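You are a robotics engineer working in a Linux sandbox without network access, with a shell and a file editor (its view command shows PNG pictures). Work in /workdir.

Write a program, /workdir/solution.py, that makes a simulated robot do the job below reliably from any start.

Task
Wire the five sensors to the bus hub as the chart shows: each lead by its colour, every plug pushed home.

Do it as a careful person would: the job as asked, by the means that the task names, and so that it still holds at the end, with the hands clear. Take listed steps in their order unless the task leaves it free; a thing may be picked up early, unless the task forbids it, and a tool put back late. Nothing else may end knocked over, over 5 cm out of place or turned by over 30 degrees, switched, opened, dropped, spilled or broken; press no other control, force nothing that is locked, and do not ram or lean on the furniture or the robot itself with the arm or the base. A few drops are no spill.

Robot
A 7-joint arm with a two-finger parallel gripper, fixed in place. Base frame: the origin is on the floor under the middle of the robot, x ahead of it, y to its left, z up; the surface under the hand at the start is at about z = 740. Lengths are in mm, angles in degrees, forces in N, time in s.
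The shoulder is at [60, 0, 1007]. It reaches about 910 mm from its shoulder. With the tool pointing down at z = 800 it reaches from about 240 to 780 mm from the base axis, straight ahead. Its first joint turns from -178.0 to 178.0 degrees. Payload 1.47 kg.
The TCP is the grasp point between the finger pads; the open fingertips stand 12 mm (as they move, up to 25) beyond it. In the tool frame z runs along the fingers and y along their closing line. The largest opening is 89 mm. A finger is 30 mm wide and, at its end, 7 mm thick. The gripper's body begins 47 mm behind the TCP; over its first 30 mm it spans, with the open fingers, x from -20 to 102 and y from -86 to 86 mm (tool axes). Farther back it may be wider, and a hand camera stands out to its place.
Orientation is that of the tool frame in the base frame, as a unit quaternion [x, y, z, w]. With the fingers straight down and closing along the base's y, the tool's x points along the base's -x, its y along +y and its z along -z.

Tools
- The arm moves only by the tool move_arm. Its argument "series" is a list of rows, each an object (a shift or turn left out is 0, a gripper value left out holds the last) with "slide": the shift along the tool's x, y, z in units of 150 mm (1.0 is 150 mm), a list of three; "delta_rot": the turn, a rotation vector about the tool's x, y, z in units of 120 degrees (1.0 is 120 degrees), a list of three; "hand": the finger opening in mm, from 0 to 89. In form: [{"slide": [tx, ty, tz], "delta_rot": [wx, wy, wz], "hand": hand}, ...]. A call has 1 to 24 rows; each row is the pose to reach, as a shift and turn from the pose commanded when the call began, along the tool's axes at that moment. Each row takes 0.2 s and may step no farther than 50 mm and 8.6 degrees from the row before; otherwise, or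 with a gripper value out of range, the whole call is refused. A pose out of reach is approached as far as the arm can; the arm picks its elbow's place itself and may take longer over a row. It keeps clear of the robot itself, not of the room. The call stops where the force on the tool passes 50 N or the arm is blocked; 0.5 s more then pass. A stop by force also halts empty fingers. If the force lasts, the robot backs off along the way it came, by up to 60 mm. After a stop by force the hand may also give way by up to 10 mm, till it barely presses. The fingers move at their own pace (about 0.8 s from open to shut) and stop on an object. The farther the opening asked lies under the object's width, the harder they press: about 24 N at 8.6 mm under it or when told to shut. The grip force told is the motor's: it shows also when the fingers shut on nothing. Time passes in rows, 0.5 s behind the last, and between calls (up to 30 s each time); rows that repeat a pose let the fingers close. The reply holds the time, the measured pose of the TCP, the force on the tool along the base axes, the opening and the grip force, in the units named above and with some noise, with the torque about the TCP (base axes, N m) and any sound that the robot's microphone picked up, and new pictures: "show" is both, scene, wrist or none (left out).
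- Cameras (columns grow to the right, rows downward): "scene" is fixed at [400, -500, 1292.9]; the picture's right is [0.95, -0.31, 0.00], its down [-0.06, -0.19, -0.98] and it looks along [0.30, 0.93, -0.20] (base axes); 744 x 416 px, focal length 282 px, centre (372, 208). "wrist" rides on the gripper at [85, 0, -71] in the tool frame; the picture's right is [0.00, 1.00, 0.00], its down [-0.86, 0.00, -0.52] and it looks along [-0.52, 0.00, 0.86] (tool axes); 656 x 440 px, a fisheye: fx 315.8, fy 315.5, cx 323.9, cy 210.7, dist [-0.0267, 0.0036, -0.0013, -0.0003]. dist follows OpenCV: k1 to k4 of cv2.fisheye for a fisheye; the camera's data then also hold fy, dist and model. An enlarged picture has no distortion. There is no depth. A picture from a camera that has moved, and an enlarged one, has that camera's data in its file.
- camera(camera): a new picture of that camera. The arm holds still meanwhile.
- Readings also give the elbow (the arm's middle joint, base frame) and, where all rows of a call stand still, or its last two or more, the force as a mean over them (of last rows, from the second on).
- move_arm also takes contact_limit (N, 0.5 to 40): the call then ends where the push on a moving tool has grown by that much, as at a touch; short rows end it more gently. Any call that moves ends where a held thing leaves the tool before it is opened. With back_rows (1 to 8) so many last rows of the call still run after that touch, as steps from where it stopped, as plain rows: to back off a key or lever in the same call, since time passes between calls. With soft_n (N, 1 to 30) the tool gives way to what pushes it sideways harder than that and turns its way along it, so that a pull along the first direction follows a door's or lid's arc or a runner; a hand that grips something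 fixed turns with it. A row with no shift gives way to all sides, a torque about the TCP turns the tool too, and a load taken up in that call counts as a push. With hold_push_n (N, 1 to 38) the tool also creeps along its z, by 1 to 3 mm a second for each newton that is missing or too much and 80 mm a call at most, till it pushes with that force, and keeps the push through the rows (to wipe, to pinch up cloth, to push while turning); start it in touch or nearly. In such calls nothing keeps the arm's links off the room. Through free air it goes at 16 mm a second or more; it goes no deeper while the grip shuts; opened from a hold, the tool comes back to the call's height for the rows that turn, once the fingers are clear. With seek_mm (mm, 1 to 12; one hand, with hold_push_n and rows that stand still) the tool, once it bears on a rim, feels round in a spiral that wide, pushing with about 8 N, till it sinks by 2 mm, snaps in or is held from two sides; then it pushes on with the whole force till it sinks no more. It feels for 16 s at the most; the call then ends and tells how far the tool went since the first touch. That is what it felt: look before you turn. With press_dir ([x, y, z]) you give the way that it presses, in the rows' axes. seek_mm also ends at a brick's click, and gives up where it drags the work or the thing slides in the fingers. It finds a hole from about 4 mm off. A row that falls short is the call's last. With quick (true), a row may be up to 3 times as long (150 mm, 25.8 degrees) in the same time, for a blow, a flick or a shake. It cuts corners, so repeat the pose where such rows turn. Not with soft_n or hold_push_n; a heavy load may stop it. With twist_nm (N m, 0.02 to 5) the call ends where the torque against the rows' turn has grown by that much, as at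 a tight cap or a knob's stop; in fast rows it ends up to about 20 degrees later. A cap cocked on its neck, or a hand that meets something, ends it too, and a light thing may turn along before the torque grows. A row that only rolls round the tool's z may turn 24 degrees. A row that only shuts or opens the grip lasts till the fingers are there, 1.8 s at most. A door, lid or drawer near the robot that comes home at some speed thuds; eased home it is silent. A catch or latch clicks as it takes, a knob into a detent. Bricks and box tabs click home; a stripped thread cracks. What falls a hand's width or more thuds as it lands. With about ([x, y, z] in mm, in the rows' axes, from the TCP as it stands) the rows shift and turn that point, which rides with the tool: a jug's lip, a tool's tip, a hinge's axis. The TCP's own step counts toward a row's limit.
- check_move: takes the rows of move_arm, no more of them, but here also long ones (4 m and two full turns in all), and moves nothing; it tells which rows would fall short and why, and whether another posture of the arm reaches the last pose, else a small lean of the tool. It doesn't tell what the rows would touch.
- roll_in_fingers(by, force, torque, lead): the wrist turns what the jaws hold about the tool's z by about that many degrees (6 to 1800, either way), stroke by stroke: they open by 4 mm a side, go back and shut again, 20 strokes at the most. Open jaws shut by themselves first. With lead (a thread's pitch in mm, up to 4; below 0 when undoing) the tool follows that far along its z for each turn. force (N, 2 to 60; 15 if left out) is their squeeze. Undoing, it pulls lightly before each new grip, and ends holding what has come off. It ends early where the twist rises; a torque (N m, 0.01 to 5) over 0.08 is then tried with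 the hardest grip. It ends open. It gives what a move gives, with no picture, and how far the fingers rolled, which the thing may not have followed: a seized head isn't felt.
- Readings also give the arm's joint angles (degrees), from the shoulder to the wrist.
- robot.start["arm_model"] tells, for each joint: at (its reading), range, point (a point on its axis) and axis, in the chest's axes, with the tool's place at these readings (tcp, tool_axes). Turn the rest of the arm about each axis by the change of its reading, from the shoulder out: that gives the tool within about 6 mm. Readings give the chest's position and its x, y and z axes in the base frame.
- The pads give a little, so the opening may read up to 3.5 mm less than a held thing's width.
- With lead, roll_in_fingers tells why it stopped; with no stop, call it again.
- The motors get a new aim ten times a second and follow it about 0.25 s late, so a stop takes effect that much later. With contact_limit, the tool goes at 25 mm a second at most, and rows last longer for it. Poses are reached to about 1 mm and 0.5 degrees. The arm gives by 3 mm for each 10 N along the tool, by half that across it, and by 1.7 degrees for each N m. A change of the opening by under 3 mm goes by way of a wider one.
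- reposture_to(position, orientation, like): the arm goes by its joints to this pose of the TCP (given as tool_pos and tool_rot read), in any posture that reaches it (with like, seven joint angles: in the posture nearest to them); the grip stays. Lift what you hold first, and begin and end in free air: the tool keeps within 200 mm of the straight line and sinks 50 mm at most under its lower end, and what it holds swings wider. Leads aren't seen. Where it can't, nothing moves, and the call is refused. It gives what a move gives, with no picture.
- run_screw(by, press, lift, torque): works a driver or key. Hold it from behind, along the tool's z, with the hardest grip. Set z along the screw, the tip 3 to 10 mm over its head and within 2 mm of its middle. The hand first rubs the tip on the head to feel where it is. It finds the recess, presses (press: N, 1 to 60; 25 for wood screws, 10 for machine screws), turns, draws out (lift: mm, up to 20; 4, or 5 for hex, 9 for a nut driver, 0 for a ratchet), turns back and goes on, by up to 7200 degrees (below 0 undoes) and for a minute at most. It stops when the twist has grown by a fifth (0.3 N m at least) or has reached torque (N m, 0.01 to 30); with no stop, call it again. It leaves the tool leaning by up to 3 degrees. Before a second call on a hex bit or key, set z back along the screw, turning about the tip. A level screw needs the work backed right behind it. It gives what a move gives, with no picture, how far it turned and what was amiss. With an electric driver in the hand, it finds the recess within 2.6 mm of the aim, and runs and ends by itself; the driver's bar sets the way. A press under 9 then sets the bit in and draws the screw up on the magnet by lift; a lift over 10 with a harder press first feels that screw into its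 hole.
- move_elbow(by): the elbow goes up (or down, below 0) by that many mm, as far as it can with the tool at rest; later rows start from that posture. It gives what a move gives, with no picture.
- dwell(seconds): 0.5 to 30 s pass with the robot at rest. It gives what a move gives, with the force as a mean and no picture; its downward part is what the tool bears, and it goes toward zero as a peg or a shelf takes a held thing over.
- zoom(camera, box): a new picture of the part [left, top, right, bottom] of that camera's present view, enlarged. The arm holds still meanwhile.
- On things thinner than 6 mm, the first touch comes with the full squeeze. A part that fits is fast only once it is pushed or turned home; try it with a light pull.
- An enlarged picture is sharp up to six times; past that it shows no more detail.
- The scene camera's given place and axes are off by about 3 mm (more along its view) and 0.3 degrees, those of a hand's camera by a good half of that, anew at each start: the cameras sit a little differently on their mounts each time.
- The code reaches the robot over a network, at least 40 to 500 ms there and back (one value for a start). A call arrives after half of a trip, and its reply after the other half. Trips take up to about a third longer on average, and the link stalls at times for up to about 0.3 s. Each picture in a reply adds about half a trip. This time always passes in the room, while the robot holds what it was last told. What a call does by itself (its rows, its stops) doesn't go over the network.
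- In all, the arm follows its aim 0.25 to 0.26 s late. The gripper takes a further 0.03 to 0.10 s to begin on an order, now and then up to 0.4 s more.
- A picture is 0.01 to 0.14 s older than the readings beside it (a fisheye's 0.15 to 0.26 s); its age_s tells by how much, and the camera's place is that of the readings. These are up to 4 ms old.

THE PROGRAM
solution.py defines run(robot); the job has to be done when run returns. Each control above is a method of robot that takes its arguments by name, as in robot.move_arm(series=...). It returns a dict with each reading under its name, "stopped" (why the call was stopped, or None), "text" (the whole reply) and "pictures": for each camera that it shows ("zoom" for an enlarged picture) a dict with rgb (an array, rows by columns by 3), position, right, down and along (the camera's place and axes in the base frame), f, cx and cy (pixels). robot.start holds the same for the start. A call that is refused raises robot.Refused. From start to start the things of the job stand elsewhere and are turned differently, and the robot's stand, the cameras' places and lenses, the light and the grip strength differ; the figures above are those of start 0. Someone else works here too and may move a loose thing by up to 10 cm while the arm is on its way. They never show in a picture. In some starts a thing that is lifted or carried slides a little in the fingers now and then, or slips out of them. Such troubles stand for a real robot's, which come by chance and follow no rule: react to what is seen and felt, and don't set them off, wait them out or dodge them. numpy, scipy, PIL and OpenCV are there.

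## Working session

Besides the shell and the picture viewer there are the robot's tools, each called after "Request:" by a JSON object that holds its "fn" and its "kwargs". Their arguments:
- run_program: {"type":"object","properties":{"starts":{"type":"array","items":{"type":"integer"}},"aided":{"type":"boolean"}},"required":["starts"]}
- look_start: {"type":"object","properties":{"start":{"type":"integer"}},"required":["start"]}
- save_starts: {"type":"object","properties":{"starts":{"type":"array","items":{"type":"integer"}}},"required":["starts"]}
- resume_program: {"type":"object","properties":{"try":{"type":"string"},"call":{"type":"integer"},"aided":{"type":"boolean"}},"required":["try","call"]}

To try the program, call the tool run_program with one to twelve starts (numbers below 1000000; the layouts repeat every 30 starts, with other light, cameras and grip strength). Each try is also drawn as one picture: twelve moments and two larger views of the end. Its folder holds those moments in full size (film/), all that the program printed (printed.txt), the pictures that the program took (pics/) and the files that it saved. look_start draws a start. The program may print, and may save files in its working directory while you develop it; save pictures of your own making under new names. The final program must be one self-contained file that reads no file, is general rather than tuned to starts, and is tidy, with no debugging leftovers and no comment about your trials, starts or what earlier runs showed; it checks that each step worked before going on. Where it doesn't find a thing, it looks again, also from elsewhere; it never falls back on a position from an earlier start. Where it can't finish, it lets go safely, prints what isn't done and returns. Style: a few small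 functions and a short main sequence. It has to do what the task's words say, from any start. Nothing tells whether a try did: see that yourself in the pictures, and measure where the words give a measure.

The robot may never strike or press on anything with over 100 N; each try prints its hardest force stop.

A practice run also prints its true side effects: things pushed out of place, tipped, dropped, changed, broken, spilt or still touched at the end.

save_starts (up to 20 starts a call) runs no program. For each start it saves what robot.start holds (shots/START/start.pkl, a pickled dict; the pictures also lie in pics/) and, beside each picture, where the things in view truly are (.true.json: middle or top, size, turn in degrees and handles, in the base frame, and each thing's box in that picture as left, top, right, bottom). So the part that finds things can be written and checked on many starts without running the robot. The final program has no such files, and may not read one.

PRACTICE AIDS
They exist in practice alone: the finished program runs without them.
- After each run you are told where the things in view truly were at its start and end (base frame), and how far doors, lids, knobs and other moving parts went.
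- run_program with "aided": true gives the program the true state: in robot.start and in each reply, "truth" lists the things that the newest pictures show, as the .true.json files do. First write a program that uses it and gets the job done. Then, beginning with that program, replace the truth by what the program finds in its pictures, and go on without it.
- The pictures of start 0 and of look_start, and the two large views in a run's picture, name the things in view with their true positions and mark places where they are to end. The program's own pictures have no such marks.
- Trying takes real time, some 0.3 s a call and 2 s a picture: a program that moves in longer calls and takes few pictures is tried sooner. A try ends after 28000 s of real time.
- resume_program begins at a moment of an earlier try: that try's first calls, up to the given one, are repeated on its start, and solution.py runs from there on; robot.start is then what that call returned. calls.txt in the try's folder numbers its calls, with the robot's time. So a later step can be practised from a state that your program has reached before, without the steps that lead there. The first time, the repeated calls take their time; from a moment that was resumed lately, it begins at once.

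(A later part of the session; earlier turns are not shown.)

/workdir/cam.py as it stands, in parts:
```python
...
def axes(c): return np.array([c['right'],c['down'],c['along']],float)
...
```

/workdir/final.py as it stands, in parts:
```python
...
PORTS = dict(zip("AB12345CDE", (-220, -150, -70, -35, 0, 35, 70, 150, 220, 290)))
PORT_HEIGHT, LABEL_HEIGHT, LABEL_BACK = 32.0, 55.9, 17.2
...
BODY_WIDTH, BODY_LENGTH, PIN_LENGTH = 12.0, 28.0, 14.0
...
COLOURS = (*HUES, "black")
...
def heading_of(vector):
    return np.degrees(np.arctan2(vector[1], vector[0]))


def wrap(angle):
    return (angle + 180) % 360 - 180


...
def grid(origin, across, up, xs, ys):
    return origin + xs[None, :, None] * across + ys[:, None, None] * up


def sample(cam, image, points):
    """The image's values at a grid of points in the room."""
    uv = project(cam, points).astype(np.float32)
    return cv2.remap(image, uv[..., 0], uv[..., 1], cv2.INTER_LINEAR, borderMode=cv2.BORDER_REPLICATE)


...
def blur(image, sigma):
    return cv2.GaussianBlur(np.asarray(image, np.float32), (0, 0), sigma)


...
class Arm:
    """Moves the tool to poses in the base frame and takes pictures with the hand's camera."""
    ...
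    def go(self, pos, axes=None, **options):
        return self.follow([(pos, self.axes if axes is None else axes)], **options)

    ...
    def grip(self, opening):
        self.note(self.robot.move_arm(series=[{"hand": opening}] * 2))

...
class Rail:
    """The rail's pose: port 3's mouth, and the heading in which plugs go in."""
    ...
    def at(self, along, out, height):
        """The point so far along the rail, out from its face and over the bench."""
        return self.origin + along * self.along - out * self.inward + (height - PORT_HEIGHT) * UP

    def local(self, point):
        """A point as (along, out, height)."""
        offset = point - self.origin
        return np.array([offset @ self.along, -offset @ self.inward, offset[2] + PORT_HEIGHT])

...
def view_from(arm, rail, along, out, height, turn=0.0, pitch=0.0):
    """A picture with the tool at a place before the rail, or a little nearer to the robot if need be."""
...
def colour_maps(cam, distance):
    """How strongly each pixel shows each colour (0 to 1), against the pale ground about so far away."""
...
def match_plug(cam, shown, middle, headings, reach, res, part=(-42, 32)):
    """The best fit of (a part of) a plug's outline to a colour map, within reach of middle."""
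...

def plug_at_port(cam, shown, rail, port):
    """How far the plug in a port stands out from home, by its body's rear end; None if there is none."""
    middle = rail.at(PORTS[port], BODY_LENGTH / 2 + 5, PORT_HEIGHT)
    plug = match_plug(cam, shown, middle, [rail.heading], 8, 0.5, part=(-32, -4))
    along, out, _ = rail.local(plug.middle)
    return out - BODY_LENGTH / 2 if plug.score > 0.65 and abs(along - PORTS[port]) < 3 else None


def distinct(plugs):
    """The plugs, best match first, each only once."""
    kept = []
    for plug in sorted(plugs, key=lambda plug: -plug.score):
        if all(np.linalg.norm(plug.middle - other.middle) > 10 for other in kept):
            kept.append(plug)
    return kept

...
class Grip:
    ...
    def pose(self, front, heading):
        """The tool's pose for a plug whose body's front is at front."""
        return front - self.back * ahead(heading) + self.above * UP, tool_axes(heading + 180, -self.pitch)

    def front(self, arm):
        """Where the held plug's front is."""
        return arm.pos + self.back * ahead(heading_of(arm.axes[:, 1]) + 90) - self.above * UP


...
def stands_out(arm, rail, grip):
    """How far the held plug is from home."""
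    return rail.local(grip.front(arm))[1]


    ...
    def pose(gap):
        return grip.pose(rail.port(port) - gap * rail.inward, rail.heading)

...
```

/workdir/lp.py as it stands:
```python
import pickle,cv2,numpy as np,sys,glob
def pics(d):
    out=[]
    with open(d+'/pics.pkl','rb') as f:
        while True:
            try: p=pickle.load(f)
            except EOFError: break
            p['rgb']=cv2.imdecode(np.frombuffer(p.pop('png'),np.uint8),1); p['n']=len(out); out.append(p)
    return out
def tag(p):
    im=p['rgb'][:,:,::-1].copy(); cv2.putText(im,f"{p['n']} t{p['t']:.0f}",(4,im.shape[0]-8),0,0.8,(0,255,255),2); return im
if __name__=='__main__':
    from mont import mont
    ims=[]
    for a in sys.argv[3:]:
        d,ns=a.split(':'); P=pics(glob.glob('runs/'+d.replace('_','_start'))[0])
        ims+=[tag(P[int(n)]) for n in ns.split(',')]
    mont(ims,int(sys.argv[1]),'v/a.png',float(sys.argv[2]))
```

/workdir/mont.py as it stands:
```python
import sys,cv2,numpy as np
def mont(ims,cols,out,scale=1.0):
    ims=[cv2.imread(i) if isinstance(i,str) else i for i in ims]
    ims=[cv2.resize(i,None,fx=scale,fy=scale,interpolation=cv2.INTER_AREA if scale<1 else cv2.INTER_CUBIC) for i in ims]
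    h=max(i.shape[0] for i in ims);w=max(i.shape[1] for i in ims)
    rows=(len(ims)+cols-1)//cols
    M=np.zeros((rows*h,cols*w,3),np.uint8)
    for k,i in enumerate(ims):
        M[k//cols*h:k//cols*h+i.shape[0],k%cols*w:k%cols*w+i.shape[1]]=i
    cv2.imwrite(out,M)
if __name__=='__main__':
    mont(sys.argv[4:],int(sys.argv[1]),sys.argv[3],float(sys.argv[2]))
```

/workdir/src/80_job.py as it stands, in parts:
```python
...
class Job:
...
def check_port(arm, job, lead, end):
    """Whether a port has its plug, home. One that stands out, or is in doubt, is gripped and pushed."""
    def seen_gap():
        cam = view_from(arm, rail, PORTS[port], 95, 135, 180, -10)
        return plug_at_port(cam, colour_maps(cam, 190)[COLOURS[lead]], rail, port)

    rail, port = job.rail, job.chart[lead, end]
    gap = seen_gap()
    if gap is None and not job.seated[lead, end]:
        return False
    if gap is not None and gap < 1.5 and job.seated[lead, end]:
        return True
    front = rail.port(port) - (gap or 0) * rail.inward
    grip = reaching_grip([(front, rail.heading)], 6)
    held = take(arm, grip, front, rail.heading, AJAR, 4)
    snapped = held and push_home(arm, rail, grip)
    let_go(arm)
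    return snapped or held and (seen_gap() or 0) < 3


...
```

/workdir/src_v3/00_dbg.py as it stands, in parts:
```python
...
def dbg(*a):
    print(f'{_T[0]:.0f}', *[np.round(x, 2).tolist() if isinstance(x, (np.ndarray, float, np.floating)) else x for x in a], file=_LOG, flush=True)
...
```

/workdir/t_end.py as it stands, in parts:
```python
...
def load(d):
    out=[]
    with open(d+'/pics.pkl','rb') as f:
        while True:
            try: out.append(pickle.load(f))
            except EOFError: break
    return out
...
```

```bash
cd /workdir; python lg.py 021_200 021_202; for s in 180 181 184 189 190 194 195 196 198 199; do python lg.py 021_$s | tr '|' '\n' | grep -E "NOSNAP|SLIP|THUD|POP|FORCE|BLOCK|REACH|SHORT|False|TUG|not there|refused|shut|pinch [01]" | sed "s/^/$s: /" | cut -c1-260; done
```

```text
021_start200  #6 rail [583.49,160.04,772.1,0.03,-1.75,1.36,-2.39,0.06,-0.09,0.05] 56 56 rms 0.16 #15 | 63 plan 12.5 10 | 63 greL>-265,315 #16 75 [219,200] 107b(202+246j)^ dn3.7 pinch 3.2 4.2 #23 | 178 plan 10.2 11 | 178 yelL>310,315 #24 4 [126,212] -31b(126+211j)^ dn6.2 pinch 0.0 6.7 #31 | 237 plan 10.6 10 | 237 yelL>233,315 #32 22 [146,210] 6b(131+207j)^ dn3.7 pinch 2.4 4.9 #39 | 333 plan 10.1 9 | 333 blaR #40 @[50,70]-10^ s1 11 seek snap #41 | 379 blaL #42 @[6,58]20^ snap #49 | 442 plan 9.8 8 | 442 redL>-35,315 #50 28 [-87,230] 17b(-106+230j)^ dn3.7 pinch 2.8 4.1 #56 | 530 plan 7.2 7 | 530 bluL>118,315 #57 8 [-122,326] 16b(-126+328j)^ dn3.5 pinch 2.7 4.5 #63 | 624 plan 6.9 6 | 624 redL #64 @[-66,111]-7^ snap #65 | 669 redR #66 @[27,131]-47 T19/22/3^ snap #70 | 724 plan 7.5 5 | 724 greR #71 @[-174,189]-17 T34/17/11^ snap #73 | 777 greL #74 @[-251,122]52^ snap #78 | 829 plan 5.9 4 | 829 bluL>-265,315 #79 42 [87,309] -64b(111+323j)^ dn3.7 pinch 3.0 4.6 #83 |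 921 plan 4.3 3 | 921 yelL #84 @[214,101]-3^ snap #85 | 971 yelR #86 @[278,134]-76^ s1 11 seek snap #90 | 1025 plan 2.1 2 | 1025 bluL>310,315 #91 3 [-232,316] 33b(-232+314j)^ dn3.8 pinch 3.3 4.5 #95 | 1125 plan 0.1 1 | 1125 bluL #96 @[260,125]-4^ snap #97 | 1175 bluR #98 @[338,114]-69^ snap #99 B:-0.5 #100 1:-0.5 #101 2:0.0 #102 D:-0.5 #103 A:-2.0 #104 3:-2.0 #105 4:-1.5 #106 E:-1.0 #107 5:0.5 #108 C:3.5(sc0.80,0.5)^ seek NOSNAP2 #109 C:3.5(sc0.79,0.5) #116 | 1313 blaR #117 @[153,23]-6 T47/22/11 sc0.75^^ #125 C:4.5(sc0.80,1.0)^ seek NOSNAP3 #126 C:2.5(sc0.79,-0.5) #130
021_start202  #6 rail [441.97,456.49,772.55,45.06,1.93,-1.32,1.21,-0.0,-0.36,-0.22] 55 55 rms 0.19 #12 | 65 plan 13.8 12 | 65 yelL>310,315 #13 4 [236,282] -3b(237+282j)^ dn3.0 pinch 2.5 4.15 #17 | 149 plan 13.2 11 | 149 blaL>80,315 #18 5 [-75,242] -26b(-75+241j)^ dn3.4 pinch 2.8 3.15 #22 | 231 plan 11.3 10 | 231 blaR #23 @[113,113]5^ snap #24 | 278 blaL #25 @[10,117]28^ snap #29 | 331 plan 9.4 9 | 331 redL>-73,315 #30 3 [-179,266] -24b(-181+265j)^ dn3.4 pinch 2.6 4.15 #34 | 412 plan 8.7 8 | 412 yelL>80,315 #35 2 [306,318] -3b(304+318j)^ dn3.1 pinch 2.5 4.55 #39 | 503 plan 7.3 7 | 503 greL>-265,315 #40 55 [306,206] -47b(328+212j)^ dn3.4 pinch 3.1 3.35 #46 | 615 plan 8.1 7 | 615 bluL>310,315 #47 38 [-75,207] 121b(-67+215j)^ dn5.2 pinch 2.8 5.65 #53 | 726 plan 8.5 7 | 726 greL>-265,315 #54 23 [-153,266] 6b(-141+260j)^ dn3.4 pinch 3.0 3.35 #60 | 818 plan 8.7 7 | 818 redL #61 @[-154,115]16^ s1 12 seek snap #62 | 869 redR #63 @[-36,104]-22^ snap #69 | 932 plan 8.3 6 | 932 yelL>3,315 #70 5 [84,316] -3b(85+316j)^ dn3.5 pinch 2.5 4.45 #76 | 1022 plan 6.0 5 | 1022 bluL>310,315 #77 69 [180,220] 7b(151+203j)^ dn3.1 pinch 3.1 3.25 #83 | 1111 plan 4.9 5 | 1111 yelR #84 @[47,120]10^ snap #85 | 1164 yelL #86 @[-33,113]53^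 s1 12 seek snap #92 | 1230 plan 4.1 4 | 1230 greL>-265,315 #93 9 [-256,321] 11b(-252+319j)^ dn3.4 pinch 2.7 4.25 #99 | 1324 plan 3.8 3 | 1324 greR #100 @[-247,89]-0^ snap #102 | 1376 greL #103 @[-306,139]73^ snap #107 | 1430 plan 2.1 2 | 1430 bluL>310,315 #108 5 [278,315] -35b(276+313j)^ dn3.1 pinch 3.0 3.15 #112 | 1513 plan 2.4 1 | 1513 bluL #113 @[266,103]-3^ snap #114 | 1563 bluR #115 @[358,153]-76^ snap #116 B:-0.5 #117 1:-0.5 #118 2:-0.0 #119 D:-0.5 #120 A:-1.5 #121 3:-1.5 #122 4:-1.0 #123 E:-1.0 #124 5:0.0 #125 C:0.5
189:  859 bluR #73 @[337,106]-64^ snap #74 B:-0.0 #75 1:0.0 #76 2:-0.5 #77 D:-0.5 #78 A:-1.0 #79 3:-1.0 #80 4:-1.0 #81 E:-0.5 #82 5:-0.0 #83 C:1.5^ seek NOSNAP #84 C:2.0(sc0.84,-0.0)
195:  240 bluL>-112,315 refused #26 3 [-250,335] -11b(-251+335j)^ dn3.2 pinch 2.6 4.19 #30 
195:  417 yelL>80,315 #36 57 [81,230] -112b(67+264j)^ dn3.5 pinch 1.8 3.49 #40 
198:  221 greL>-265,315 #25 8 [-0,368] -11b(-2+371j) <REACH> <SHORT> dn8.5 <REACH> <SHORT> pinch 0.0 8.67 #29 
198:  846 bluR #69 @[347,112]-68^ snap #70 B:-0.5 #71 1:-0.5 #72 2:-0.5 #73 D:-1.0 #74 A:-1.5 #75 3:-1.0 #76 4:-0.5 #77 E:-1.0 #78 5:0.0 #79 C:2.0(sc0.82,0.5)^ seek NOSNAP #80 C:1.0(sc0.84,0.0)
```

View /workdir/runs/021_start196/film.png

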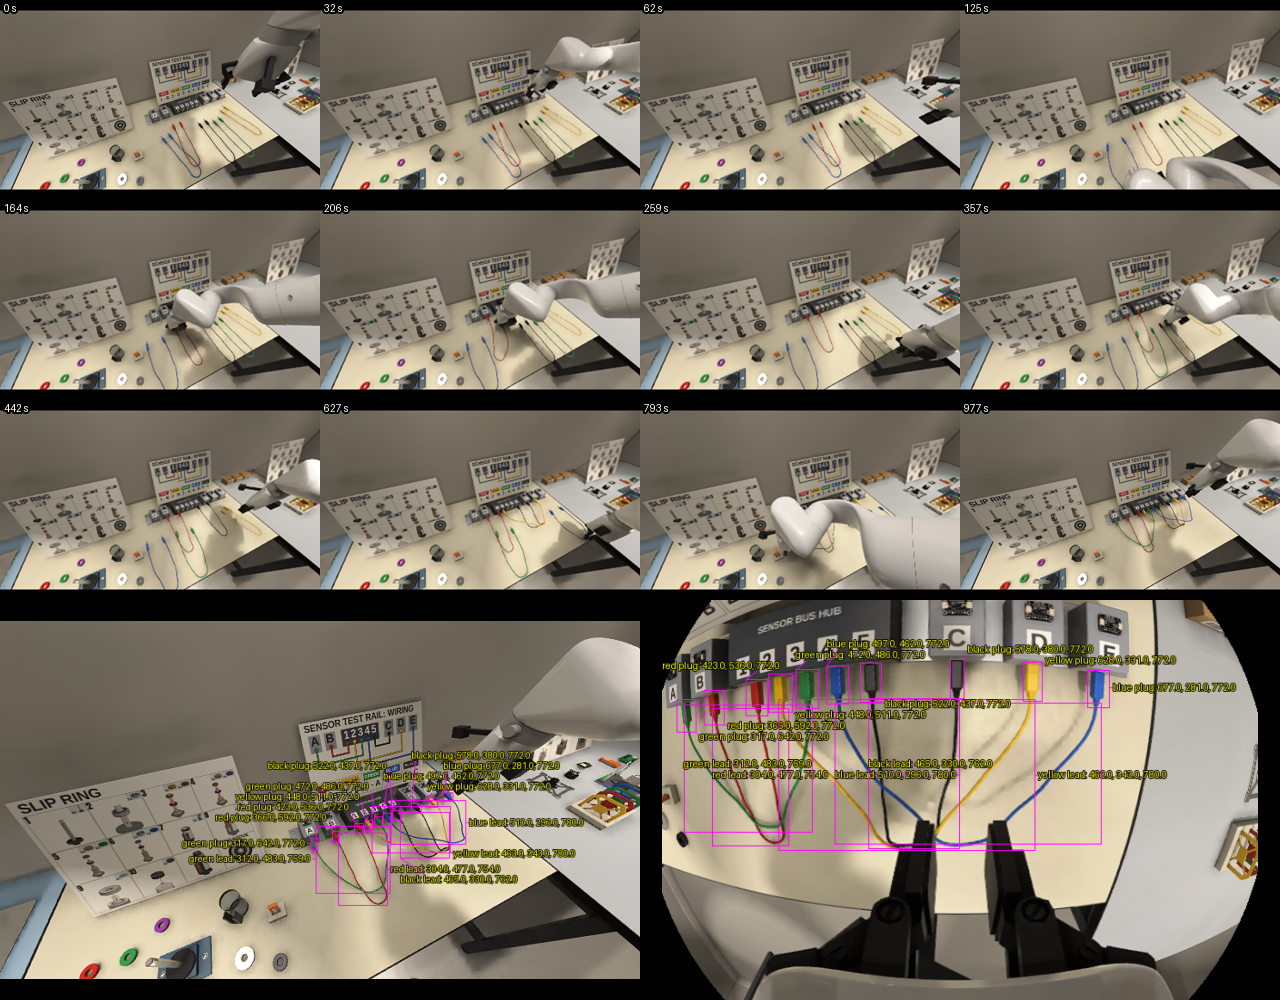

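```bash
cd /workdir; cat > t_gap.py <<'E'
import sys,numpy as np,cv2
exec(open('final.py').read())
from lp import pics
from mont import mont
ims=[]
for a in sys.argv[1:]:
    d,ns=a.split(':'); P=pics('runs/'+d.replace('_','_start'))
    for n in ns.split(','):
        n,port=n[:-1],n[-1]; cam=P[int(n)]; rail=Rail(*cam['rail'])
        col={'B':'red','1':'red','2':'yellow','D':'yellow','A':'green','3':'green','4':'blue','E':'blue','5':'black','C':'black'}[port]
        shown=colour_maps(cam,190)[col]
        pts=grid(rail.at(PORTS[port],0,PORT_HEIGHT),rail.along,-rail.inward,np.arange(-25,25,.25),np.arange(-20,70,.25))
        im=sample(cam,cam['rgb'],pts)[:,:,::-1].copy(); m=cv2.cvtColor((sample(cam,shown,pts)*255).astype(np.uint8),cv2.COLOR_GRAY2BGR)
        for y in (0,28,40): 
            for i in (im,m): cv2.line(i,(0,int((y+20)*4)),(40,int((y+20)*4)),(0,0,255),1)
        cv2.putText(im,f'{d[4:]} {port} {plug_at_port(cam,shown,rail,port) or 99:.1f}',(4,350),0,0.6,(255,0,0),2)
        ims.append(np.hstack([im,m]))
mont(ims,4,'v/a.png',1.0)
E
python t_gap.py 021_200:108C,109C,125C,107\5,103A,102D 021_198:79C,80C
```

```text
(no output)
```

View /workdir/v/a.png

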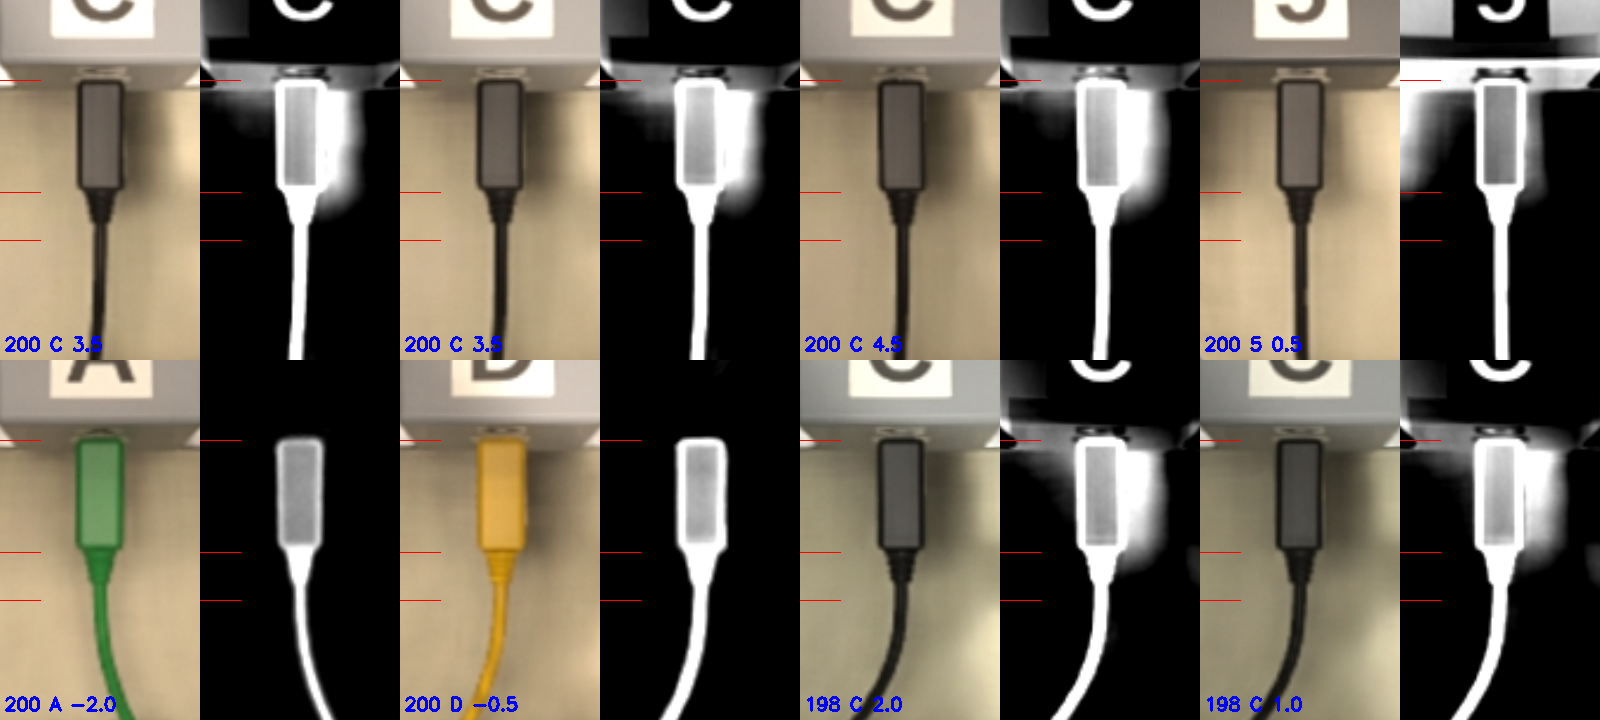

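```bash
cd /workdir; cat > t_gap2.py <<'E'
import sys,numpy as np,cv2,glob,pickle,os,collections
exec(open('final.py').read())
from lp import pics
COL={'B':'red','1':'red','2':'yellow','D':'yellow','A':'green','3':'green','4':'blue','E':'blue','5':'black','C':'black'}
if not os.path.exists('portpics.pkl'):
    S=[]
    for d in sorted(glob.glob('runs/01[6-9]_*')+glob.glob('runs/02[01]_*')):
        if not os.path.exists(d+'/log.txt'): continue
        P=pics(d); n=None
        for l in open(d+'/log.txt'):
            w=l.split()
            if w[1]=='pic': n=int(w[2])
            if w[1]=='port':
                cam=P[n]; S.append((d[5:],n,w[2],float(w[3]),cam))
    pickle.dump(S,open('portpics.pkl','wb'))
S=pickle.load(open('portpics.pkl','rb')); print(len(S))
for dist in (190,380,440,500):
    R=collections.defaultdict(list); odd=[]
    for d,n,port,sc,cam in S:
        rail=Rail(*cam['rail']); shown=colour_maps(cam,dist)[COL[port]]
        plug=match_plug(cam,shown,rail.at(PORTS[port],19,32),[rail.heading],8,0.5,part=(-32,-4))
        a,o,_=rail.local(plug.middle)
        if sc>0.65: R[port].append((plug.score,o-14))
        else: odd.append((d,n,port,round(plug.score,2),round(a-PORTS[port],1),round(o-14,1)))
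    print(dist,' '.join(f'{p}:{np.min(v,0)[0]:.2f}/{np.min(v,0)[1]:.1f}..{np.max(v,0)[1]:.1f}' for p,v in R.items()))
    print('   ',[o for o in odd if o[3]>0.5],len(odd))
E
python t_gap2.py
```

```text
289
190 B:0.96/-1.0..0.0 1:0.76/-2.0..0.0 2:0.90/-1.0..0.5 D:0.86/-2.0..0.5 A:0.93/-2.0..0.0 3:0.93/-2.0..-0.5 4:0.95/-1.5..-0.5 E:0.96/-1.5..-0.5 5:0.82/-1.0..2.5 C:0.79/-0.5..4.5
    [] 6
380 B:0.81/1.0..6.0 1:0.65/-1.5..7.5 2:0.76/-0.5..7.0 D:0.59/-0.5..8.5 A:0.78/-0.5..2.5 3:0.74/-1.0..6.5 4:0.77/-1.0..8.0 E:0.76/-0.0..8.0 5:0.74/-0.0..8.0 C:0.76/1.0..8.5
    [] 6
440 B:0.78/2.5..8.0 1:0.65/-2.0..8.0 2:0.74/-0.5..8.0 D:0.58/-1.0..8.5 A:0.76/0.0..6.0 3:0.72/-1.0..8.0 4:0.75/-1.0..8.0 E:0.75/0.5..8.0 5:0.74/0.0..8.5 C:0.75/2.5..8.5
    [] 6
500 B:0.78/4.0..8.0 1:0.65/-2.0..8.5 2:0.72/-0.5..8.0 D:0.58/-1.0..8.5 A:0.74/1.5..7.5 3:0.71/-0.5..8.5 4:0.74/-0.5..8.0 E:0.74/0.5..8.5 5:0.74/0.0..8.5 C:0.73/3.0..8.5
    [] 6
```

```bash
cd /workdir; cat > t_gap3.py <<'E'
import sys,numpy as np,cv2,glob,pickle,os,collections
exec(open('final.py').read())
COL={'B':'red','1':'red','2':'yellow','D':'yellow','A':'green','3':'green','4':'blue','E':'blue','5':'black','C':'black'}
S=pickle.load(open('portpics.pkl','rb')); print(len(S))
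R=collections.defaultdict(list)
for d,n,port,sc,cam in S:
    if sc<0.65: continue
    rail=Rail(*cam['rail']); shown=colour_maps(cam,190)[COL[port]]
    plug=match_plug(cam,shown,rail.at(PORTS[port],19,32),[rail.heading],8,0.5,part=(-32,-4))
    a,o,_=rail.local(plug.middle)
    gaps=np.arange(-8,8,0.25)+o-14
    out=[]
    for xs in (np.array([-5,-4.5,4.5,5.]),np.array([-5.5,-5,-4.5,-4,4,4.5,5,5.5])):
        flanks=grid(rail.at(a,BODY_LENGTH,PORT_HEIGHT+BODY_WIDTH/2),rail.along,-rail.inward,xs,gaps)
        light=sample(cam,np.log(blur(cam['rgb'].min(2),0.6)+12),flanks).mean(1)
        out.append(gaps[np.gradient(light).argmax()])
    R[port].append(out)
    if abs(out[0])>1.6: print(d,n,port,out,round(o-14,1))
for p,v in R.items(): print(p,np.min(v,0).round(1),np.mean(v,0).round(2),np.max(v,0).round(1))
E
python t_gap3.py
```

```text
289
B [-1.3 -1. ] [-0.76 -0.63] [-0.2 -0.2]
1 [-1.3 -1.2] [-0.88 -0.73] [-0.2 -0.2]
2 [-1. -1.] [-0.51 -0.36] [0. 0.]
D [-1. -1.] [-0.33 -0.18] [0.7 1. ]
A [-1.5 -1.3] [-0.72 -0.64] [0.5 0.5]
3 [-1. -1.] [-0.65 -0.63] [-0.2 -0.2]
4 [-1.2 -1.2] [-0.87 -0.75] [-0.5 -0.3]
E [-1.3 -1. ] [-0.72 -0.61] [-0.2  0. ]
5 [-1.5 -1.5] [-0.81 -0.75] [-0.5 -0.2]
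C [-1.3 -1. ] [-0.76 -0.67] [-0.5 -0.5]
```

```bash
cd /workdir; python - <<'E'
p='src/40_see.py'
s=open(p).read()
a=s.index('def plug_at_port'); b=s.index('def distinct')
s=s[:a]+'''def plug_at_port(cam, colour, rail, port):
    """How far the plug in a port stands out from home, by its body's sharp rear edge; None if there is none."""
    middle = rail.at(PORTS[port], BODY_LENGTH / 2 + 5, PORT_HEIGHT)
    plug = match_plug(cam, colour_maps(cam, 190)[colour], middle, [rail.heading], 8, 0.5, part=(-32, -4))
    along, out, _ = rail.local(plug.middle)
    if plug.score < 0.65 or abs(along - PORTS[port]) > 3:
        dbg('port', port, plug.score, along - PORTS[port], 99.0)  #DBG
        return None
    gaps = out - BODY_LENGTH / 2 + np.arange(-8, 5, 0.25)
    rear = rail.at(along, BODY_LENGTH, PORT_HEIGHT + BODY_WIDTH / 2)
    flanks = grid(rear, rail.along, -rail.inward, np.array([-5, -4.5, 4.5, 5]), gaps)
    light = sample(cam, np.log(blur(cam["rgb"].min(2), 0.6) + 12), flanks).mean(1)
    dbg('port', port, plug.score, along - PORTS[port], gaps[np.gradient(light).argmax()])  #DBG
    return gaps[np.gradient(light).argmax()]


'''+s[b:]
open(p,'w').write(s)
p='src/80_job.py'
s=open(p).read()
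s=s.replace('''        cam = view_from(arm, rail, PORTS[port], 95, 135, 180, -10)
        return plug_at_port(cam, colour_maps(cam, 190)[COLOURS[lead]], rail, port)
''','''        return plug_at_port(view_from(arm, rail, PORTS[port], 95, 135, 180, -10), COLOURS[lead], rail, port)
''').replace('(seen_gap() or 0) < 3','(seen_gap() or 0) < 2')
open(p,'w').write(s)
E
cat > ex11.py <<'E'

# ---- fault injection for practice only
_rng = np.random.default_rng(); _plug_in = plug_in; _carry = carry; _follow = Arm.follow; _left = {'half': 2, 'false': 1, 'drop': 2, 'lead': 2}
def _fault(kind, p):
    if _left[kind] and _rng.random() < p:
        _left[kind] -= 1; dbg('FAULT', kind); return True
def plug_in(arm, rail, grip, port):
    kind = 'half' if _fault('half', 0.15) else 'false' if _fault('false', 0.1) else None
    if kind:
        for gap, step in ((32, 5), (25, 5), (19, 5), (_rng.uniform(3, 8), 3)):
            arm.go(*grip.pose(rail.port(port) - gap * rail.inward, rail.heading), step=step, contact_limit=6)
        dbg('left at', stands_out(arm, rail, grip))
        arm.grip(19)
        return kind == 'false'
    return _plug_in(arm, rail, grip, port)
def carry(arm, rail, grip, front, heading):
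    if _fault('drop', 0.15):
        f = grip.front(arm); u = _rng.uniform(0.2, 1)
        _carry(arm, rail, grip, f + u * (front - f), heading_of(arm.axes[:, 1]) + 90 + u * wrap(heading - heading_of(arm.axes[:, 1]) - 90))
        arm.grip(20); arm.grip(0)
        return False
    return _carry(arm, rail, grip, front, heading)
def _f(s, poses, **k):
    if len(poses) in (4, 7) and _fault('lead', 0.12):
        _follow(s, poses[:_rng.integers(2, 5)], **k); s.grip(12); s.grip(0)
        return False
    return _follow(s, poses, **k)
Arm.follow = _f
E
./mk.sh ex11.py; ./mkfinal.sh final.py; python lint.py final.py; python -c "import solution"
```

```text
unused top ['run']
Arm unused [] set()
Rail unused [] set()
Grip unused [] set()
Job unused [] set()
top_view unused {'layer'}
95 functions; longest [(23, 'spot_rail'), (24, 'loose_plugs'), (25, 'find_plugs'), (25, 'step_costs'), (26, 'lift_into_lane'), (27, 'fit_rail')]
```

Request:
{"fn": "run_program", "kwargs": {"starts": [204,205,206,207,210,211,214,219], "aided": true}}

```text
start 204: the program ran to its end; ended at 1259 s after 633 calls; force stops 0; side effects: none; picture: runs/022_start204/film.png
truly, at the start (base frame, mm): red lead middle [209.0, 392.0, 742.0]; red plug middle [260.0, 511.0, 746.0], turned -34.0 degrees; red plug middle [299.0, 484.0, 746.0], turned -34.0 degrees; yellow lead middle [326.0, 226.0, 742.0]; yellow plug middle [383.0, 343.0, 746.0], turned -37.0 degrees; yellow plug middle [422.0, 314.0, 746.0], turned -37.0 degrees; green lead middle [427.0, 280.0, 743.0]; green plug middle [484.0, 396.0, 746.0], turned -37.0 degrees; green plug middle [522.0, 367.0, 746.0], turned -37.0 degrees; blue lead middle [61.0, 602.0, 742.0]; blue plug middle [170.0, 672.0, 746.0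], turned -68.0 degrees; blue plug middle [188.0, 628.0, 746.0], turned -68.0 degrees; black lead middle [342.0, 427.0, 742.0]; black plug middle [345.0, 557.0, 746.0], turned -12.0 degrees; black plug middle [392.0, 547.0, 746.0], turned -12.0 degrees
truly, at the end (base frame, mm): red lead middle [234.0, 548.0, 754.0]; red plug middle [296.0, 663.0, 772.0], turned -45.0 degrees; red plug middle [352.0, 607.0, 772.0], turned -45.0 degrees; yellow lead middle [391.0, 416.0, 755.0]; yellow plug middle [377.0, 582.0, 772.0], turned -45.0 degrees; yellow plug middle [557.0, 402.0, 772.0], turned -45.0 degrees; green lead middle [243.0, 552.0, 757.0]; green plug middle [246.0, 713.0, 772.0], turned -45.0 degrees; green plug middle [401.0, 557.0, 772.0], turned -45.0 degrees; blue lead middle [439.0, 366.0, 758.0]; blue plug middle [426.0, 532.0, 772.0], turned -45.0 degrees; blue plug middle [607.0, 352.0, 772.0], turned -45.0 degrees; black lead middle [389.0, 393.0, 754.0]; black plug middle [451.0, 508.0, 772.0], turned -45.0 degrees; black plug middle [508.0, 451.0, 772.0], turned -45.0 degrees
All ten plugs are home.

start 205: the program ran to its end; ended at 1155 s after 579 calls; force stops 0; side effects: none; picture: runs/022_start205/film.png
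truly, at the start (base frame, mm): red lead middle [228.0, 523.0, 742.0]; red plug middle [326.0, 608.0, 746.0], turned -60.0 degrees; red plug middle [350.0, 567.0, 746.0], turned -60.0 degrees; yellow lead middle [370.0, 221.0, 742.0]; yellow plug middle [474.0, 299.0, 746.0], turned -64.0 degrees; yellow plug middle [495.0, 256.0, 746.0], turned -64.0 degrees; green lead middle [346.0, 343.0, 742.0]; green plug middle [428.0, 444.0, 746.0], turned -50.0 degrees; green plug middle [459.0, 407.0, 746.0], turned -50.0 degrees; blue lead middle [112.0, 589.0, 742.0]; blue plug middle [195.0, 690.0, 746.0], turned -50.0 degrees; blue plug middle [226.0, 653.0, 746.0], turned -50.0 degrees; black lead middle [272.0, 383.0, 742.0]; black plug middle [342.0, 493.0, 746.0], turned -43.0 degrees; black plug middle [377.0, 460.0, 746.0], turned -43.0 degrees; orange brush block middle [46.0, 718.0, 777.0], turned -45.0 degrees
truly, at the end (base frame, mm): red lead middle [237.0, 545.0, 754.0]; red plug middle [295.0, 663.0, 772.0], turned -45.0 degrees; red plug middle [352.0, 607.0, 772.0], turned -45.0 degrees; yellow lead middle [391.0, 416.0, 756.0]; yellow plug middle [377.0, 582.0, 772.0], turned -45.0 degrees; yellow plug middle [557.0, 402.0, 772.0], turned -45.0 degrees; green lead middle [244.0, 552.0, 757.0]; green plug middle [246.0, 713.0, 772.0], turned -45.0 degrees; green plug middle [402.0, 557.0, 772.0], turned -45.0 degrees; blue lead middle [439.0, 366.0, 756.0]; blue plug middle [426.0, 532.0, 772.0], turned -45.0 degrees; blue plug middle [607.0, 352.0, 772.0], turned -45.0 degrees; black lead middle [387.0, 396.0, 752.0]; black plug middle [451.0, 508.0, 772.0], turned -45.0 degrees; black plug middle [508.0, 451.0, 772.0], turned -45.0 degrees;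 brown stock carton middle [856.0, 311.0, 760.0], turned -42.0 degrees
All ten plugs are home.

start 206: the program ran to its end; ended at 1680 s after 865 calls; force stops 0; side effects: none; picture: runs/022_start206/film.png
truly, at the start (base frame, mm): red lead middle [173.0, 433.0, 742.0]; red plug middle [215.0, 555.0, 746.0], turned -30.0 degrees; red plug middle [257.0, 532.0, 746.0], turned -30.0 degrees; yellow lead middle [343.0, 189.0, 743.0]; yellow plug middle [407.0, 301.0, 746.0], turned -38.0 degrees; yellow plug middle [444.0, 271.0, 746.0], turned -39.0 degrees; green lead middle [385.0, 279.0, 742.0]; green plug middle [421.0, 390.0, 746.0], turned -40.0 degrees; green plug middle [473.0, 388.0, 746.0], turned -28.0 degrees; blue lead middle [59.0, 627.0, 742.0]; blue plug middle [164.0, 703.0, 746.0], turned -65.0 degrees; blue plug middle [185.0, 660.0, 746.0], turned -65.0 degrees; black lead middle [272.0, 360.0, 742.0]; black plug middle [291.0, 488.0, 746.0], turned -19.0 degrees; black plug middle [337.0, 472.0, 746.0], turned -19.0 degrees
truly, at the end (base frame, mm): red lead middle [201.0, 509.0, 754.0]; red plug middle [260.0, 628.0, 772.0], turned -45.0 degrees; red plug middle [317.0, 571.0, 772.0], turned -45.0 degrees; yellow lead middle [354.0, 380.0, 755.0]; yellow plug middle [341.0, 546.0, 772.0], turned -45.0 degrees; yellow plug middle [522.0, 366.0, 772.0], turned -45.0 degrees; green lead middle [206.0, 518.0, 758.0]; green plug middle [211.0, 677.0, 772.0], turned -45.0 degrees; green plug middle [366.0, 522.0, 772.0], turned -45.0 degrees; blue lead middle [404.0, 330.0, 757.0]; blue plug middle [391.0, 497.0, 772.0], turned -45.0 degrees; blue plug middle [571.0, 317.0, 772.0], turned -45.0 degrees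; black lead middle [349.0, 363.0, 755.0]; black plug middle [416.0, 472.0, 772.0], turned -45.0 degrees; black plug middle [472.0, 416.0, 772.0], turned -45.0 degrees
All ten plugs are home.

start 207: the program ran to its end; ended at 1675 s after 922 calls; force stops 0; side effects: none; picture: runs/022_start207/film.png
truly, at the start (base frame, mm): red lead middle [142.0, 453.0, 742.0]; red plug middle [187.0, 575.0, 746.0], turned -31.0 degrees; red plug middle [229.0, 550.0, 746.0], turned -31.0 degrees; yellow lead middle [358.0, 265.0, 743.0]; yellow plug middle [475.0, 323.0, 746.0], turned -73.0 degrees; yellow plug middle [487.0, 276.0, 746.0], turned -70.0 degrees; green lead middle [366.0, 273.0, 744.0]; green plug middle [383.0, 402.0, 746.0], turned -20.0 degrees; green plug middle [429.0, 387.0, 746.0], turned -21.0 degrees; blue lead middle [3.0, 545.0, 742.0]; blue plug middle [102.0, 629.0, 746.0], turned -60.0 degrees; blue plug middle [126.0, 588.0, 746.0], turned -60.0 degrees; black lead middle [226.0, 370.0, 742.0]; black plug middle [300.0, 477.0, 746.0], turned -45.0 degrees; black plug middle [334.0, 443.0, 746.0], turned -45.0 degrees
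truly, at the end (base frame, mm): red lead middle [167.0, 544.0, 754.0]; red plug middle [225.0, 663.0, 772.0], turned -45.0 degrees; red plug middle [281.0, 607.0, 772.0], turned -45.0 degrees; yellow lead middle [321.0, 414.0, 759.0]; yellow plug middle [486.0, 402.0, 772.0], turned 135.0 degrees; yellow plug middle [306.0, 582.0, 772.0], turned 135.0 degrees; green lead middle [174.0, 551.0, 758.0]; green plug middle [175.0, 713.0, 772.0], turned -45.0 degrees; green plug middle [331.0, 557.0, 772.0], turned -45.0 degrees; blue lead middle [368.0, 366.0, 756.0]; blue plug middle [356.0, 532.0, 772.0], turned -45.0 degrees; blue plug middle [536.0, 352.0, 772.0], turned -45.0 degrees; black lead middle [322.0, 389.0, 753.0]; black plug middle [380.0, 508.0, 772.0], turned -45.0 degrees; black plug middle [437.0, 451.0, 772.0], turned -45.0 degrees
All ten plugs are home.

start 210: the program ran to its end; ended at 1430 s after 786 calls; force stops 0; side effects: none; picture: runs/022_start210/film.png
truly, at the start (base frame, mm): red lead middle [203.0, 510.0, 742.0]; red plug middle [234.0, 636.0, 746.0], turned -24.0 degrees; red plug middle [278.0, 617.0, 746.0], turned -24.0 degrees; yellow lead middle [436.0, 204.0, 742.0]; yellow plug middle [453.0, 333.0, 746.0], turned -18.0 degrees; yellow plug middle [499.0, 318.0, 746.0], turned -18.0 degrees; green lead middle [411.0, 351.0, 742.0]; green plug middle [494.0, 450.0, 746.0], turned -51.0 degrees; green plug middle [525.0, 413.0, 746.0], turned -51.0 degrees; blue lead middle [161.0, 605.0, 742.0]; blue plug middle [183.0, 733.0, 746.0], turned -20.0 degrees; blue plug middle [228.0, 716.0, 746.0], turned -20.0 degrees; black lead middle [344.0, 405.0, 742.0]; black plug middle [397.0, 524.0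, 746.0], turned -35.0 degrees; black plug middle [437.0, 497.0, 746.0], turned -35.0 degrees
truly, at the end (base frame, mm): red lead middle [198.0, 583.0, 754.0]; red plug middle [260.0, 699.0, 772.0], turned -45.0 degrees; red plug middle [317.0, 642.0, 772.0], turned -45.0 degrees; yellow lead middle [355.0, 451.0, 756.0]; yellow plug middle [342.0, 617.0, 772.0], turned -45.0 degrees; yellow plug middle [522.0, 437.0, 772.0], turned -45.0 degrees; green lead middle [208.0, 588.0, 757.0]; green plug middle [211.0, 748.0, 772.0], turned -45.0 degrees; green plug middle [366.0, 593.0, 772.0], turned -45.0 degrees; blue lead middle [408.0, 397.0, 761.0]; blue plug middle [571.0, 387.0, 772.0], turned 135.0 degrees; blue plug middle [391.0, 568.0, 772.0], turned 135.0 degrees; black lead middle [355.0, 427.0, 752.0]; black plug middle [416.0, 543.0, 772.0], turned -45.0 degrees; black plug middle [472.0, 486.0, 772.0], turned -45.0 degrees
All ten plugs are home.

start 211: the program ran to its end; ended at 934 s after 514 calls; force stops 0; side effects: none; picture: runs/022_start211/film.png
truly, at the start (base frame, mm): red lead middle [197.0, 545.0, 742.0]; red plug middle [296.0, 629.0, 746.0], turned -61.0 degrees; red plug middle [320.0, 587.0, 746.0], turned -61.0 degrees; yellow lead middle [432.0, 321.0, 742.0]; yellow plug middle [548.0, 380.0, 746.0], turned -74.0 degrees; yellow plug middle [561.0, 334.0, 746.0], turned -74.0 degrees; green lead middle [338.0, 356.0, 742.0]; green plug middle [431.0, 446.0, 746.0], turned -56.0 degrees; green plug middle [457.0, 406.0, 746.0], turned -56.0 degrees; blue lead middle [98.0, 613.0, 742.0]; blue plug middle [147.0, 734.0, 746.0], turned -33.0 degrees; blue plug middle [187.0, 708.0, 746.0],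 turned -33.0 degrees; black lead middle [249.0, 427.0, 742.0]; black plug middle [333.0, 526.0, 746.0], turned -51.0 degrees; black plug middle [363.0, 488.0, 746.0], turned -51.0 degrees
truly, at the end (base frame, mm): red lead middle [202.0, 579.0, 754.0]; red plug middle [260.0, 698.0, 772.0], turned -45.0 degrees; red plug middle [317.0, 642.0, 772.0], turned -45.0 degrees; yellow lead middle [355.0, 451.0, 757.0]; yellow plug middle [341.0, 617.0, 772.0], turned -45.0 degrees; yellow plug middle [522.0, 437.0, 772.0], turned -45.0 degrees; green lead middle [208.0, 588.0, 757.0]; green plug middle [211.0, 748.0, 772.0], turned -45.0 degrees; green plug middle [366.0, 592.0, 772.0], turned -45.0 degrees; blue lead middle [404.0, 401.0, 756.0]; blue plug middle [391.0, 568.0, 772.0], turned -45.0 degrees; blue plug middle [571.0, 387.0, 772.0], turned -44.0 degrees; black lead middle [355.0, 427.0, 753.0]; black plug middle [416.0, 543.0, 772.0], turned -45.0 degrees; black plug middle [472.0, 486.0, 772.0], turned -45.0 degrees
All ten plugs are home.

start 214: the program ran to its end; ended at 1179 s after 583 calls; force stops 0; side effects: none; picture: runs/022_start214/film.png
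truly, at the start (base frame, mm): red lead middle [267.0, 273.0, 742.0]; red plug middle [298.0, 399.0, 746.0], turned -25.0 degrees; red plug middle [342.0, 378.0, 746.0], turned -25.0 degrees; yellow lead middle [529.0, 132.0, 742.0]; yellow plug middle [604.0, 238.0, 746.0], turned -46.0 degrees; yellow plug middle [638.0, 204.0, 746.0], turned -46.0 degrees; green lead middle [420.0, 241.0, 742.0]; green plug middle [498.0, 345.0, 746.0], turned -47.0 degrees; green plug middle [530.0, 310.0, 746.0], turned -47.0 degrees; blue lead middle [156.0, 406.0, 742.0]; blue plug middle [211.0, 523.0, 746.0], turned -36.0 degrees; blue plug middle [250.0, 495.0, 746.0], turned -36.0 degrees; black lead middle [337.0, 342.0, 743.0]; black plug middle [419.0, 441.0, 746.0], turned -52.0 degrees; black plug middle [449.0, 403.0, 746.0], turned -52.0 degrees
truly, at the end (base frame, mm): red lead middle [273.0, 438.0, 754.0]; red plug middle [331.0, 557.0, 772.0], turned -45.0 degrees; red plug middle [387.0, 501.0, 772.0], turned -45.0 degrees; yellow lead middle [426.0, 309.0, 756.0]; yellow plug middle [412.0, 476.0, 772.0], turned -45.0 degrees; yellow plug middle [592.0, 296.0, 772.0], turned -45.0 degrees; green lead middle [279.0, 446.0, 758.0]; green plug middle [281.0, 607.0, 772.0], turned -45.0 degrees; green plug middle [437.0, 451.0, 772.0], turned -45.0 degrees; blue lead middle [474.0, 260.0, 756.0]; blue plug middle [462.0, 426.0, 772.0], turned -45.0 degrees; blue plug middle [642.0, 246.0, 772.0], turned -45.0 degrees; black lead middle [429.0, 283.0, 752.0]; black plug middle [486.0, 401.0, 772.0], turned -45.0 degrees; black plug middle [543.0, 345.0, 772.0], turned -45.0 degrees
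All ten plugs are home.

start 219: the program ran to its end; ended at 1457 s after 719 calls; force stops 0; side effects: none; picture: runs/022_start219/film.png
truly, at the start (base frame, mm): red lead middle [279.0, 343.0, 742.0]; red plug middle [332.0, 464.0, 746.0], turned -32.0 degrees; red plug middle [366.0, 434.0, 746.0], turned -35.0 degrees; yellow lead middle [467.0, 204.0, 742.0]; yellow plug middle [566.0, 289.0, 746.0], turned -60.0 degrees; yellow plug middle [590.0, 247.0, 746.0], turned -60.0 degrees; green lead middle [320.0, 231.0, 742.0]; green plug middle [431.0, 298.0, 746.0], turned -69.0 degrees; green plug middle [448.0, 253.0, 746.0], turned -69.0 degrees; blue lead middle [144.0, 507.0, 742.0]; blue plug middle [226.0, 607.0, 746.0], turned -50.0 degrees; blue plug middle [257.0, 571.0, 746.0], turned -50.0 degrees; black lead middle [359.0, 311.0, 743.0]; black plug middle [460.0, 395.0, 746.0], turned -58.0 degrees; black plug middle [481.0, 352.0, 746.0], turned -66.0 degrees
truly, at the end (base frame, mm): red lead middle [276.0, 435.0, 754.0]; red plug middle [331.0, 557.0, 772.0], turned -45.0 degrees; red plug middle [387.0, 501.0, 772.0], turned -45.0 degrees; yellow lead middle [426.0, 309.0, 756.0]; yellow plug middle [412.0, 476.0, 772.0], turned -45.0 degrees; yellow plug middle [592.0, 295.0, 772.0], turned -45.0 degrees; green lead middle [278.0, 447.0, 756.0]; green plug middle [281.0, 607.0, 772.0], turned -45.0 degrees; green plug middle [437.0, 451.0, 772.0], turned -45.0 degrees; blue lead middle [476.0, 260.0, 757.0]; blue plug middle [462.0, 426.0, 772.0], turned -45.0 degrees; blue plug middle [642.0, 246.0, 772.0], turned -45.0 degrees; black lead middle [427.0, 284.0, 752.0]; black plug middle [486.0, 402.0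, 772.0], turned -45.0 degrees; black plug middle [543.0, 345.0, 772.0], turned -45.0 degrees
All ten plugs are home.
```

```bash
cd /workdir; for s in 204 205 206 207 210 211 214 219; do python lg.py 022_$s | tr '|' '\n' | grep -E "FAULT|NOSNAP|SLIP|THUD|POP|FORCE|BLOCK|REACH|SHORT|False|TUG|not there|refused|shut|pinch [01]" | sed -E 's/ [A-E1-5]:-?[01]\.[0-9]+//g; s/ #[0-9]+//g; s/[A-E1-5]:99.0\(sc[^)]*\)/-/g' | sed "s/^/$s: /" | cut -c1-230; done
```

```text
204:  196 redR @[-13,120]-44 T17/22/3 FAULT half^ left at 12.43 1:11.2 shut 0.0 
204:  268 redR @[-69,28]-7 FAULT drop 1:11.0(sc0.78,1.0) shut 0.0 
204:  467 greL>-265,315 0 [224,269] 7b(224+269j)^ dn3.3 pinch 3.3 4.2 FAULT lead 
204:  613 yelR @[183,156]-66 T16/22/3 FAULT drop - 
204:  664 yelR @[210,45]-55 T36/22/3 TUG [0,6,12,18,24,30,44,74,116,162,208,277] [224,66,6]^ dn3.2 pinch 3.0 4.3 - 
204:  768 blaL @[264,128]-0 FAULT half left at 5.82 5:5.0^ snap - 
205:  106 redR @[-45,42]-15 FAULT half left at 5.66 1:5.0^ snap 
205:  393 blaR @[51,99]2 FAULT drop - - 
205:  461 blaR @[76,81]5 FAULT false left at 8.06 
205:  795 greR @[-221,119]9 FAULT half left at 7.0 - 3:6.8^ snap 
205:  897 greL @[-282,118]64 FAULT drop - 
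206:  104 redR @[-83,80]2 FAULT half^ left at 5.02 1:4.8^ snap 
206:  283 greL>-150,315 13 [218,249] 29b(213+248j)^ dn6.5 pinch 0.1 7.19 
206:  420 blaR @[17,68]26 FAULT half^ left at 10.93 - C:9.8 <SLIP> seek NOSNAP C:7.2(sc0.96,2.0) 
206:  508 blaL>80,315 5 [126,241] 15b(128+242j)^ dn3.6 pinch 1.9 4.79 FAULT lead carried False - - 
206:  584 blaL>80,315 57 [310,129] 8b(348+132j)^ dn3.6 pinch 2.8 4.59 FAULT lead <THUD> carried False - - 
206:  831 yelR @[84,112]11 FAULT false^ left at 11.22 
206:  1406 bluR @[343,114]-68 FAULT drop - 
206:  1450 bluR @[332,87]-65^ snap - shut 0.0 
206:  1553 yelR @[212,28]-32 FAULT drop - 
207:  138 bluL>-112,315 refused 6 [-250,332] -19b(-248+333j)^ dn3.9 pinch 3.2 3.8 
207:  681 yelL>233,315 14 [210,311] -42b(211+312j)^ dn3.9 pinch 2.4 4.8 FAULT lead 
207:  759 yelL @[193,122]2 FAULT half^ left at 11.46 - - 
207:  928 yelL @[169,118]-4 T73/17/3 dn1.5 FAULT drop - - 
207:  990 yelL>233,315 6 [143,284] -43b(145+284j)^ dn4.0 pinch 3.1 4.6 FAULT lead carried False - - 
207:  1197 yelR @[240,127]-47 sc0.75^ FAULT half^ left at 12.64 D:3.8^ snap 
207:  1590 bluR @[353,121]-72 FAULT false left at 7.02 E:6.8^ snap
210:  301 yelR @[248,114]-64 FAULT half^ left at 5.29 D:4.8^ snap 
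210:  389 bluL>310,315 2 [-118,224] 26b(-118+225j)^ dn3.6 pinch 2.5 4.78 FAULT lead <THUD> carried False 
210:  452 bluL>310,315 25 [20,34] 83b(7+44j)^ dn4.1 pinch 2.4 5.68 FAULT lead carried False 
210:  517 bluL>310,315 53 [28,38] 20b(-8+41j)^ dn3.7 pinch 1.7 4.58 <THUD> 
210:  801 greR @[-210,128]5 FAULT drop - - 
210:  859 greL>-265,315 114 [-116,234] 9b(-111+234j)^ dn6.7 pinch 0.1 6.78 - - 
210:  901 greL>-265,315 132 [-157,205] -49b(-113+233j)^ dn6.4 pinch 0.0 6.48 - - 
210:  1032 greL>-265,315 118 [-132,231] -27b(-115+234j)^ dn6.0 pinch 0.0 6.18 - - 
210:  1274 bluL @[265,127]-41 FAULT half left at 7.9 4:7.2^ snap - 
211:  47 redL @[-77,37]-15 FAULT drop - - 
211:  95 redL @[-99,28]-14 FAULT half left at 7.54 B:6.8^ snap - 
211:  177 redR @[-31,50]-18 FAULT drop - 
211:  854 bluR @[340,113]-68 FAULT half left at 7.78 E:8.0(sc0.95,-2.0)^ seek snap
214:  276 redL @[-167,105]16 FAULT drop B:17.8(sc0.76,-1.0) shut 0.3 
214:  515 blaL @[-3,31]13 FAULT half left at 7.95 5:8.5^ seek snap 
214:  899 greR @[-215,122]8 FAULT half left at 6.46 - 3:5.8^ snap 
219:  151 redR @[-65,117]5 FAULT drop - 1:9.5(sc0.70,-1.0) shut 0.0 
219:  263 redL @[-159,101]15 FAULT false left at 9.19 
219:  312 bluL>-112,315 5 [-259,262] -10b(-257+263j)^ dn3.7 pinch 3.1 3.62 FAULT lead carried False 
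219:  653 bluL>310,315 refused 23 [-286,356] -41b(-274+362j) pinch 2.1 -8.58 FAULT lead carried False 
219:  1040 greL @[-317,131]74 FAULT drop - 
```

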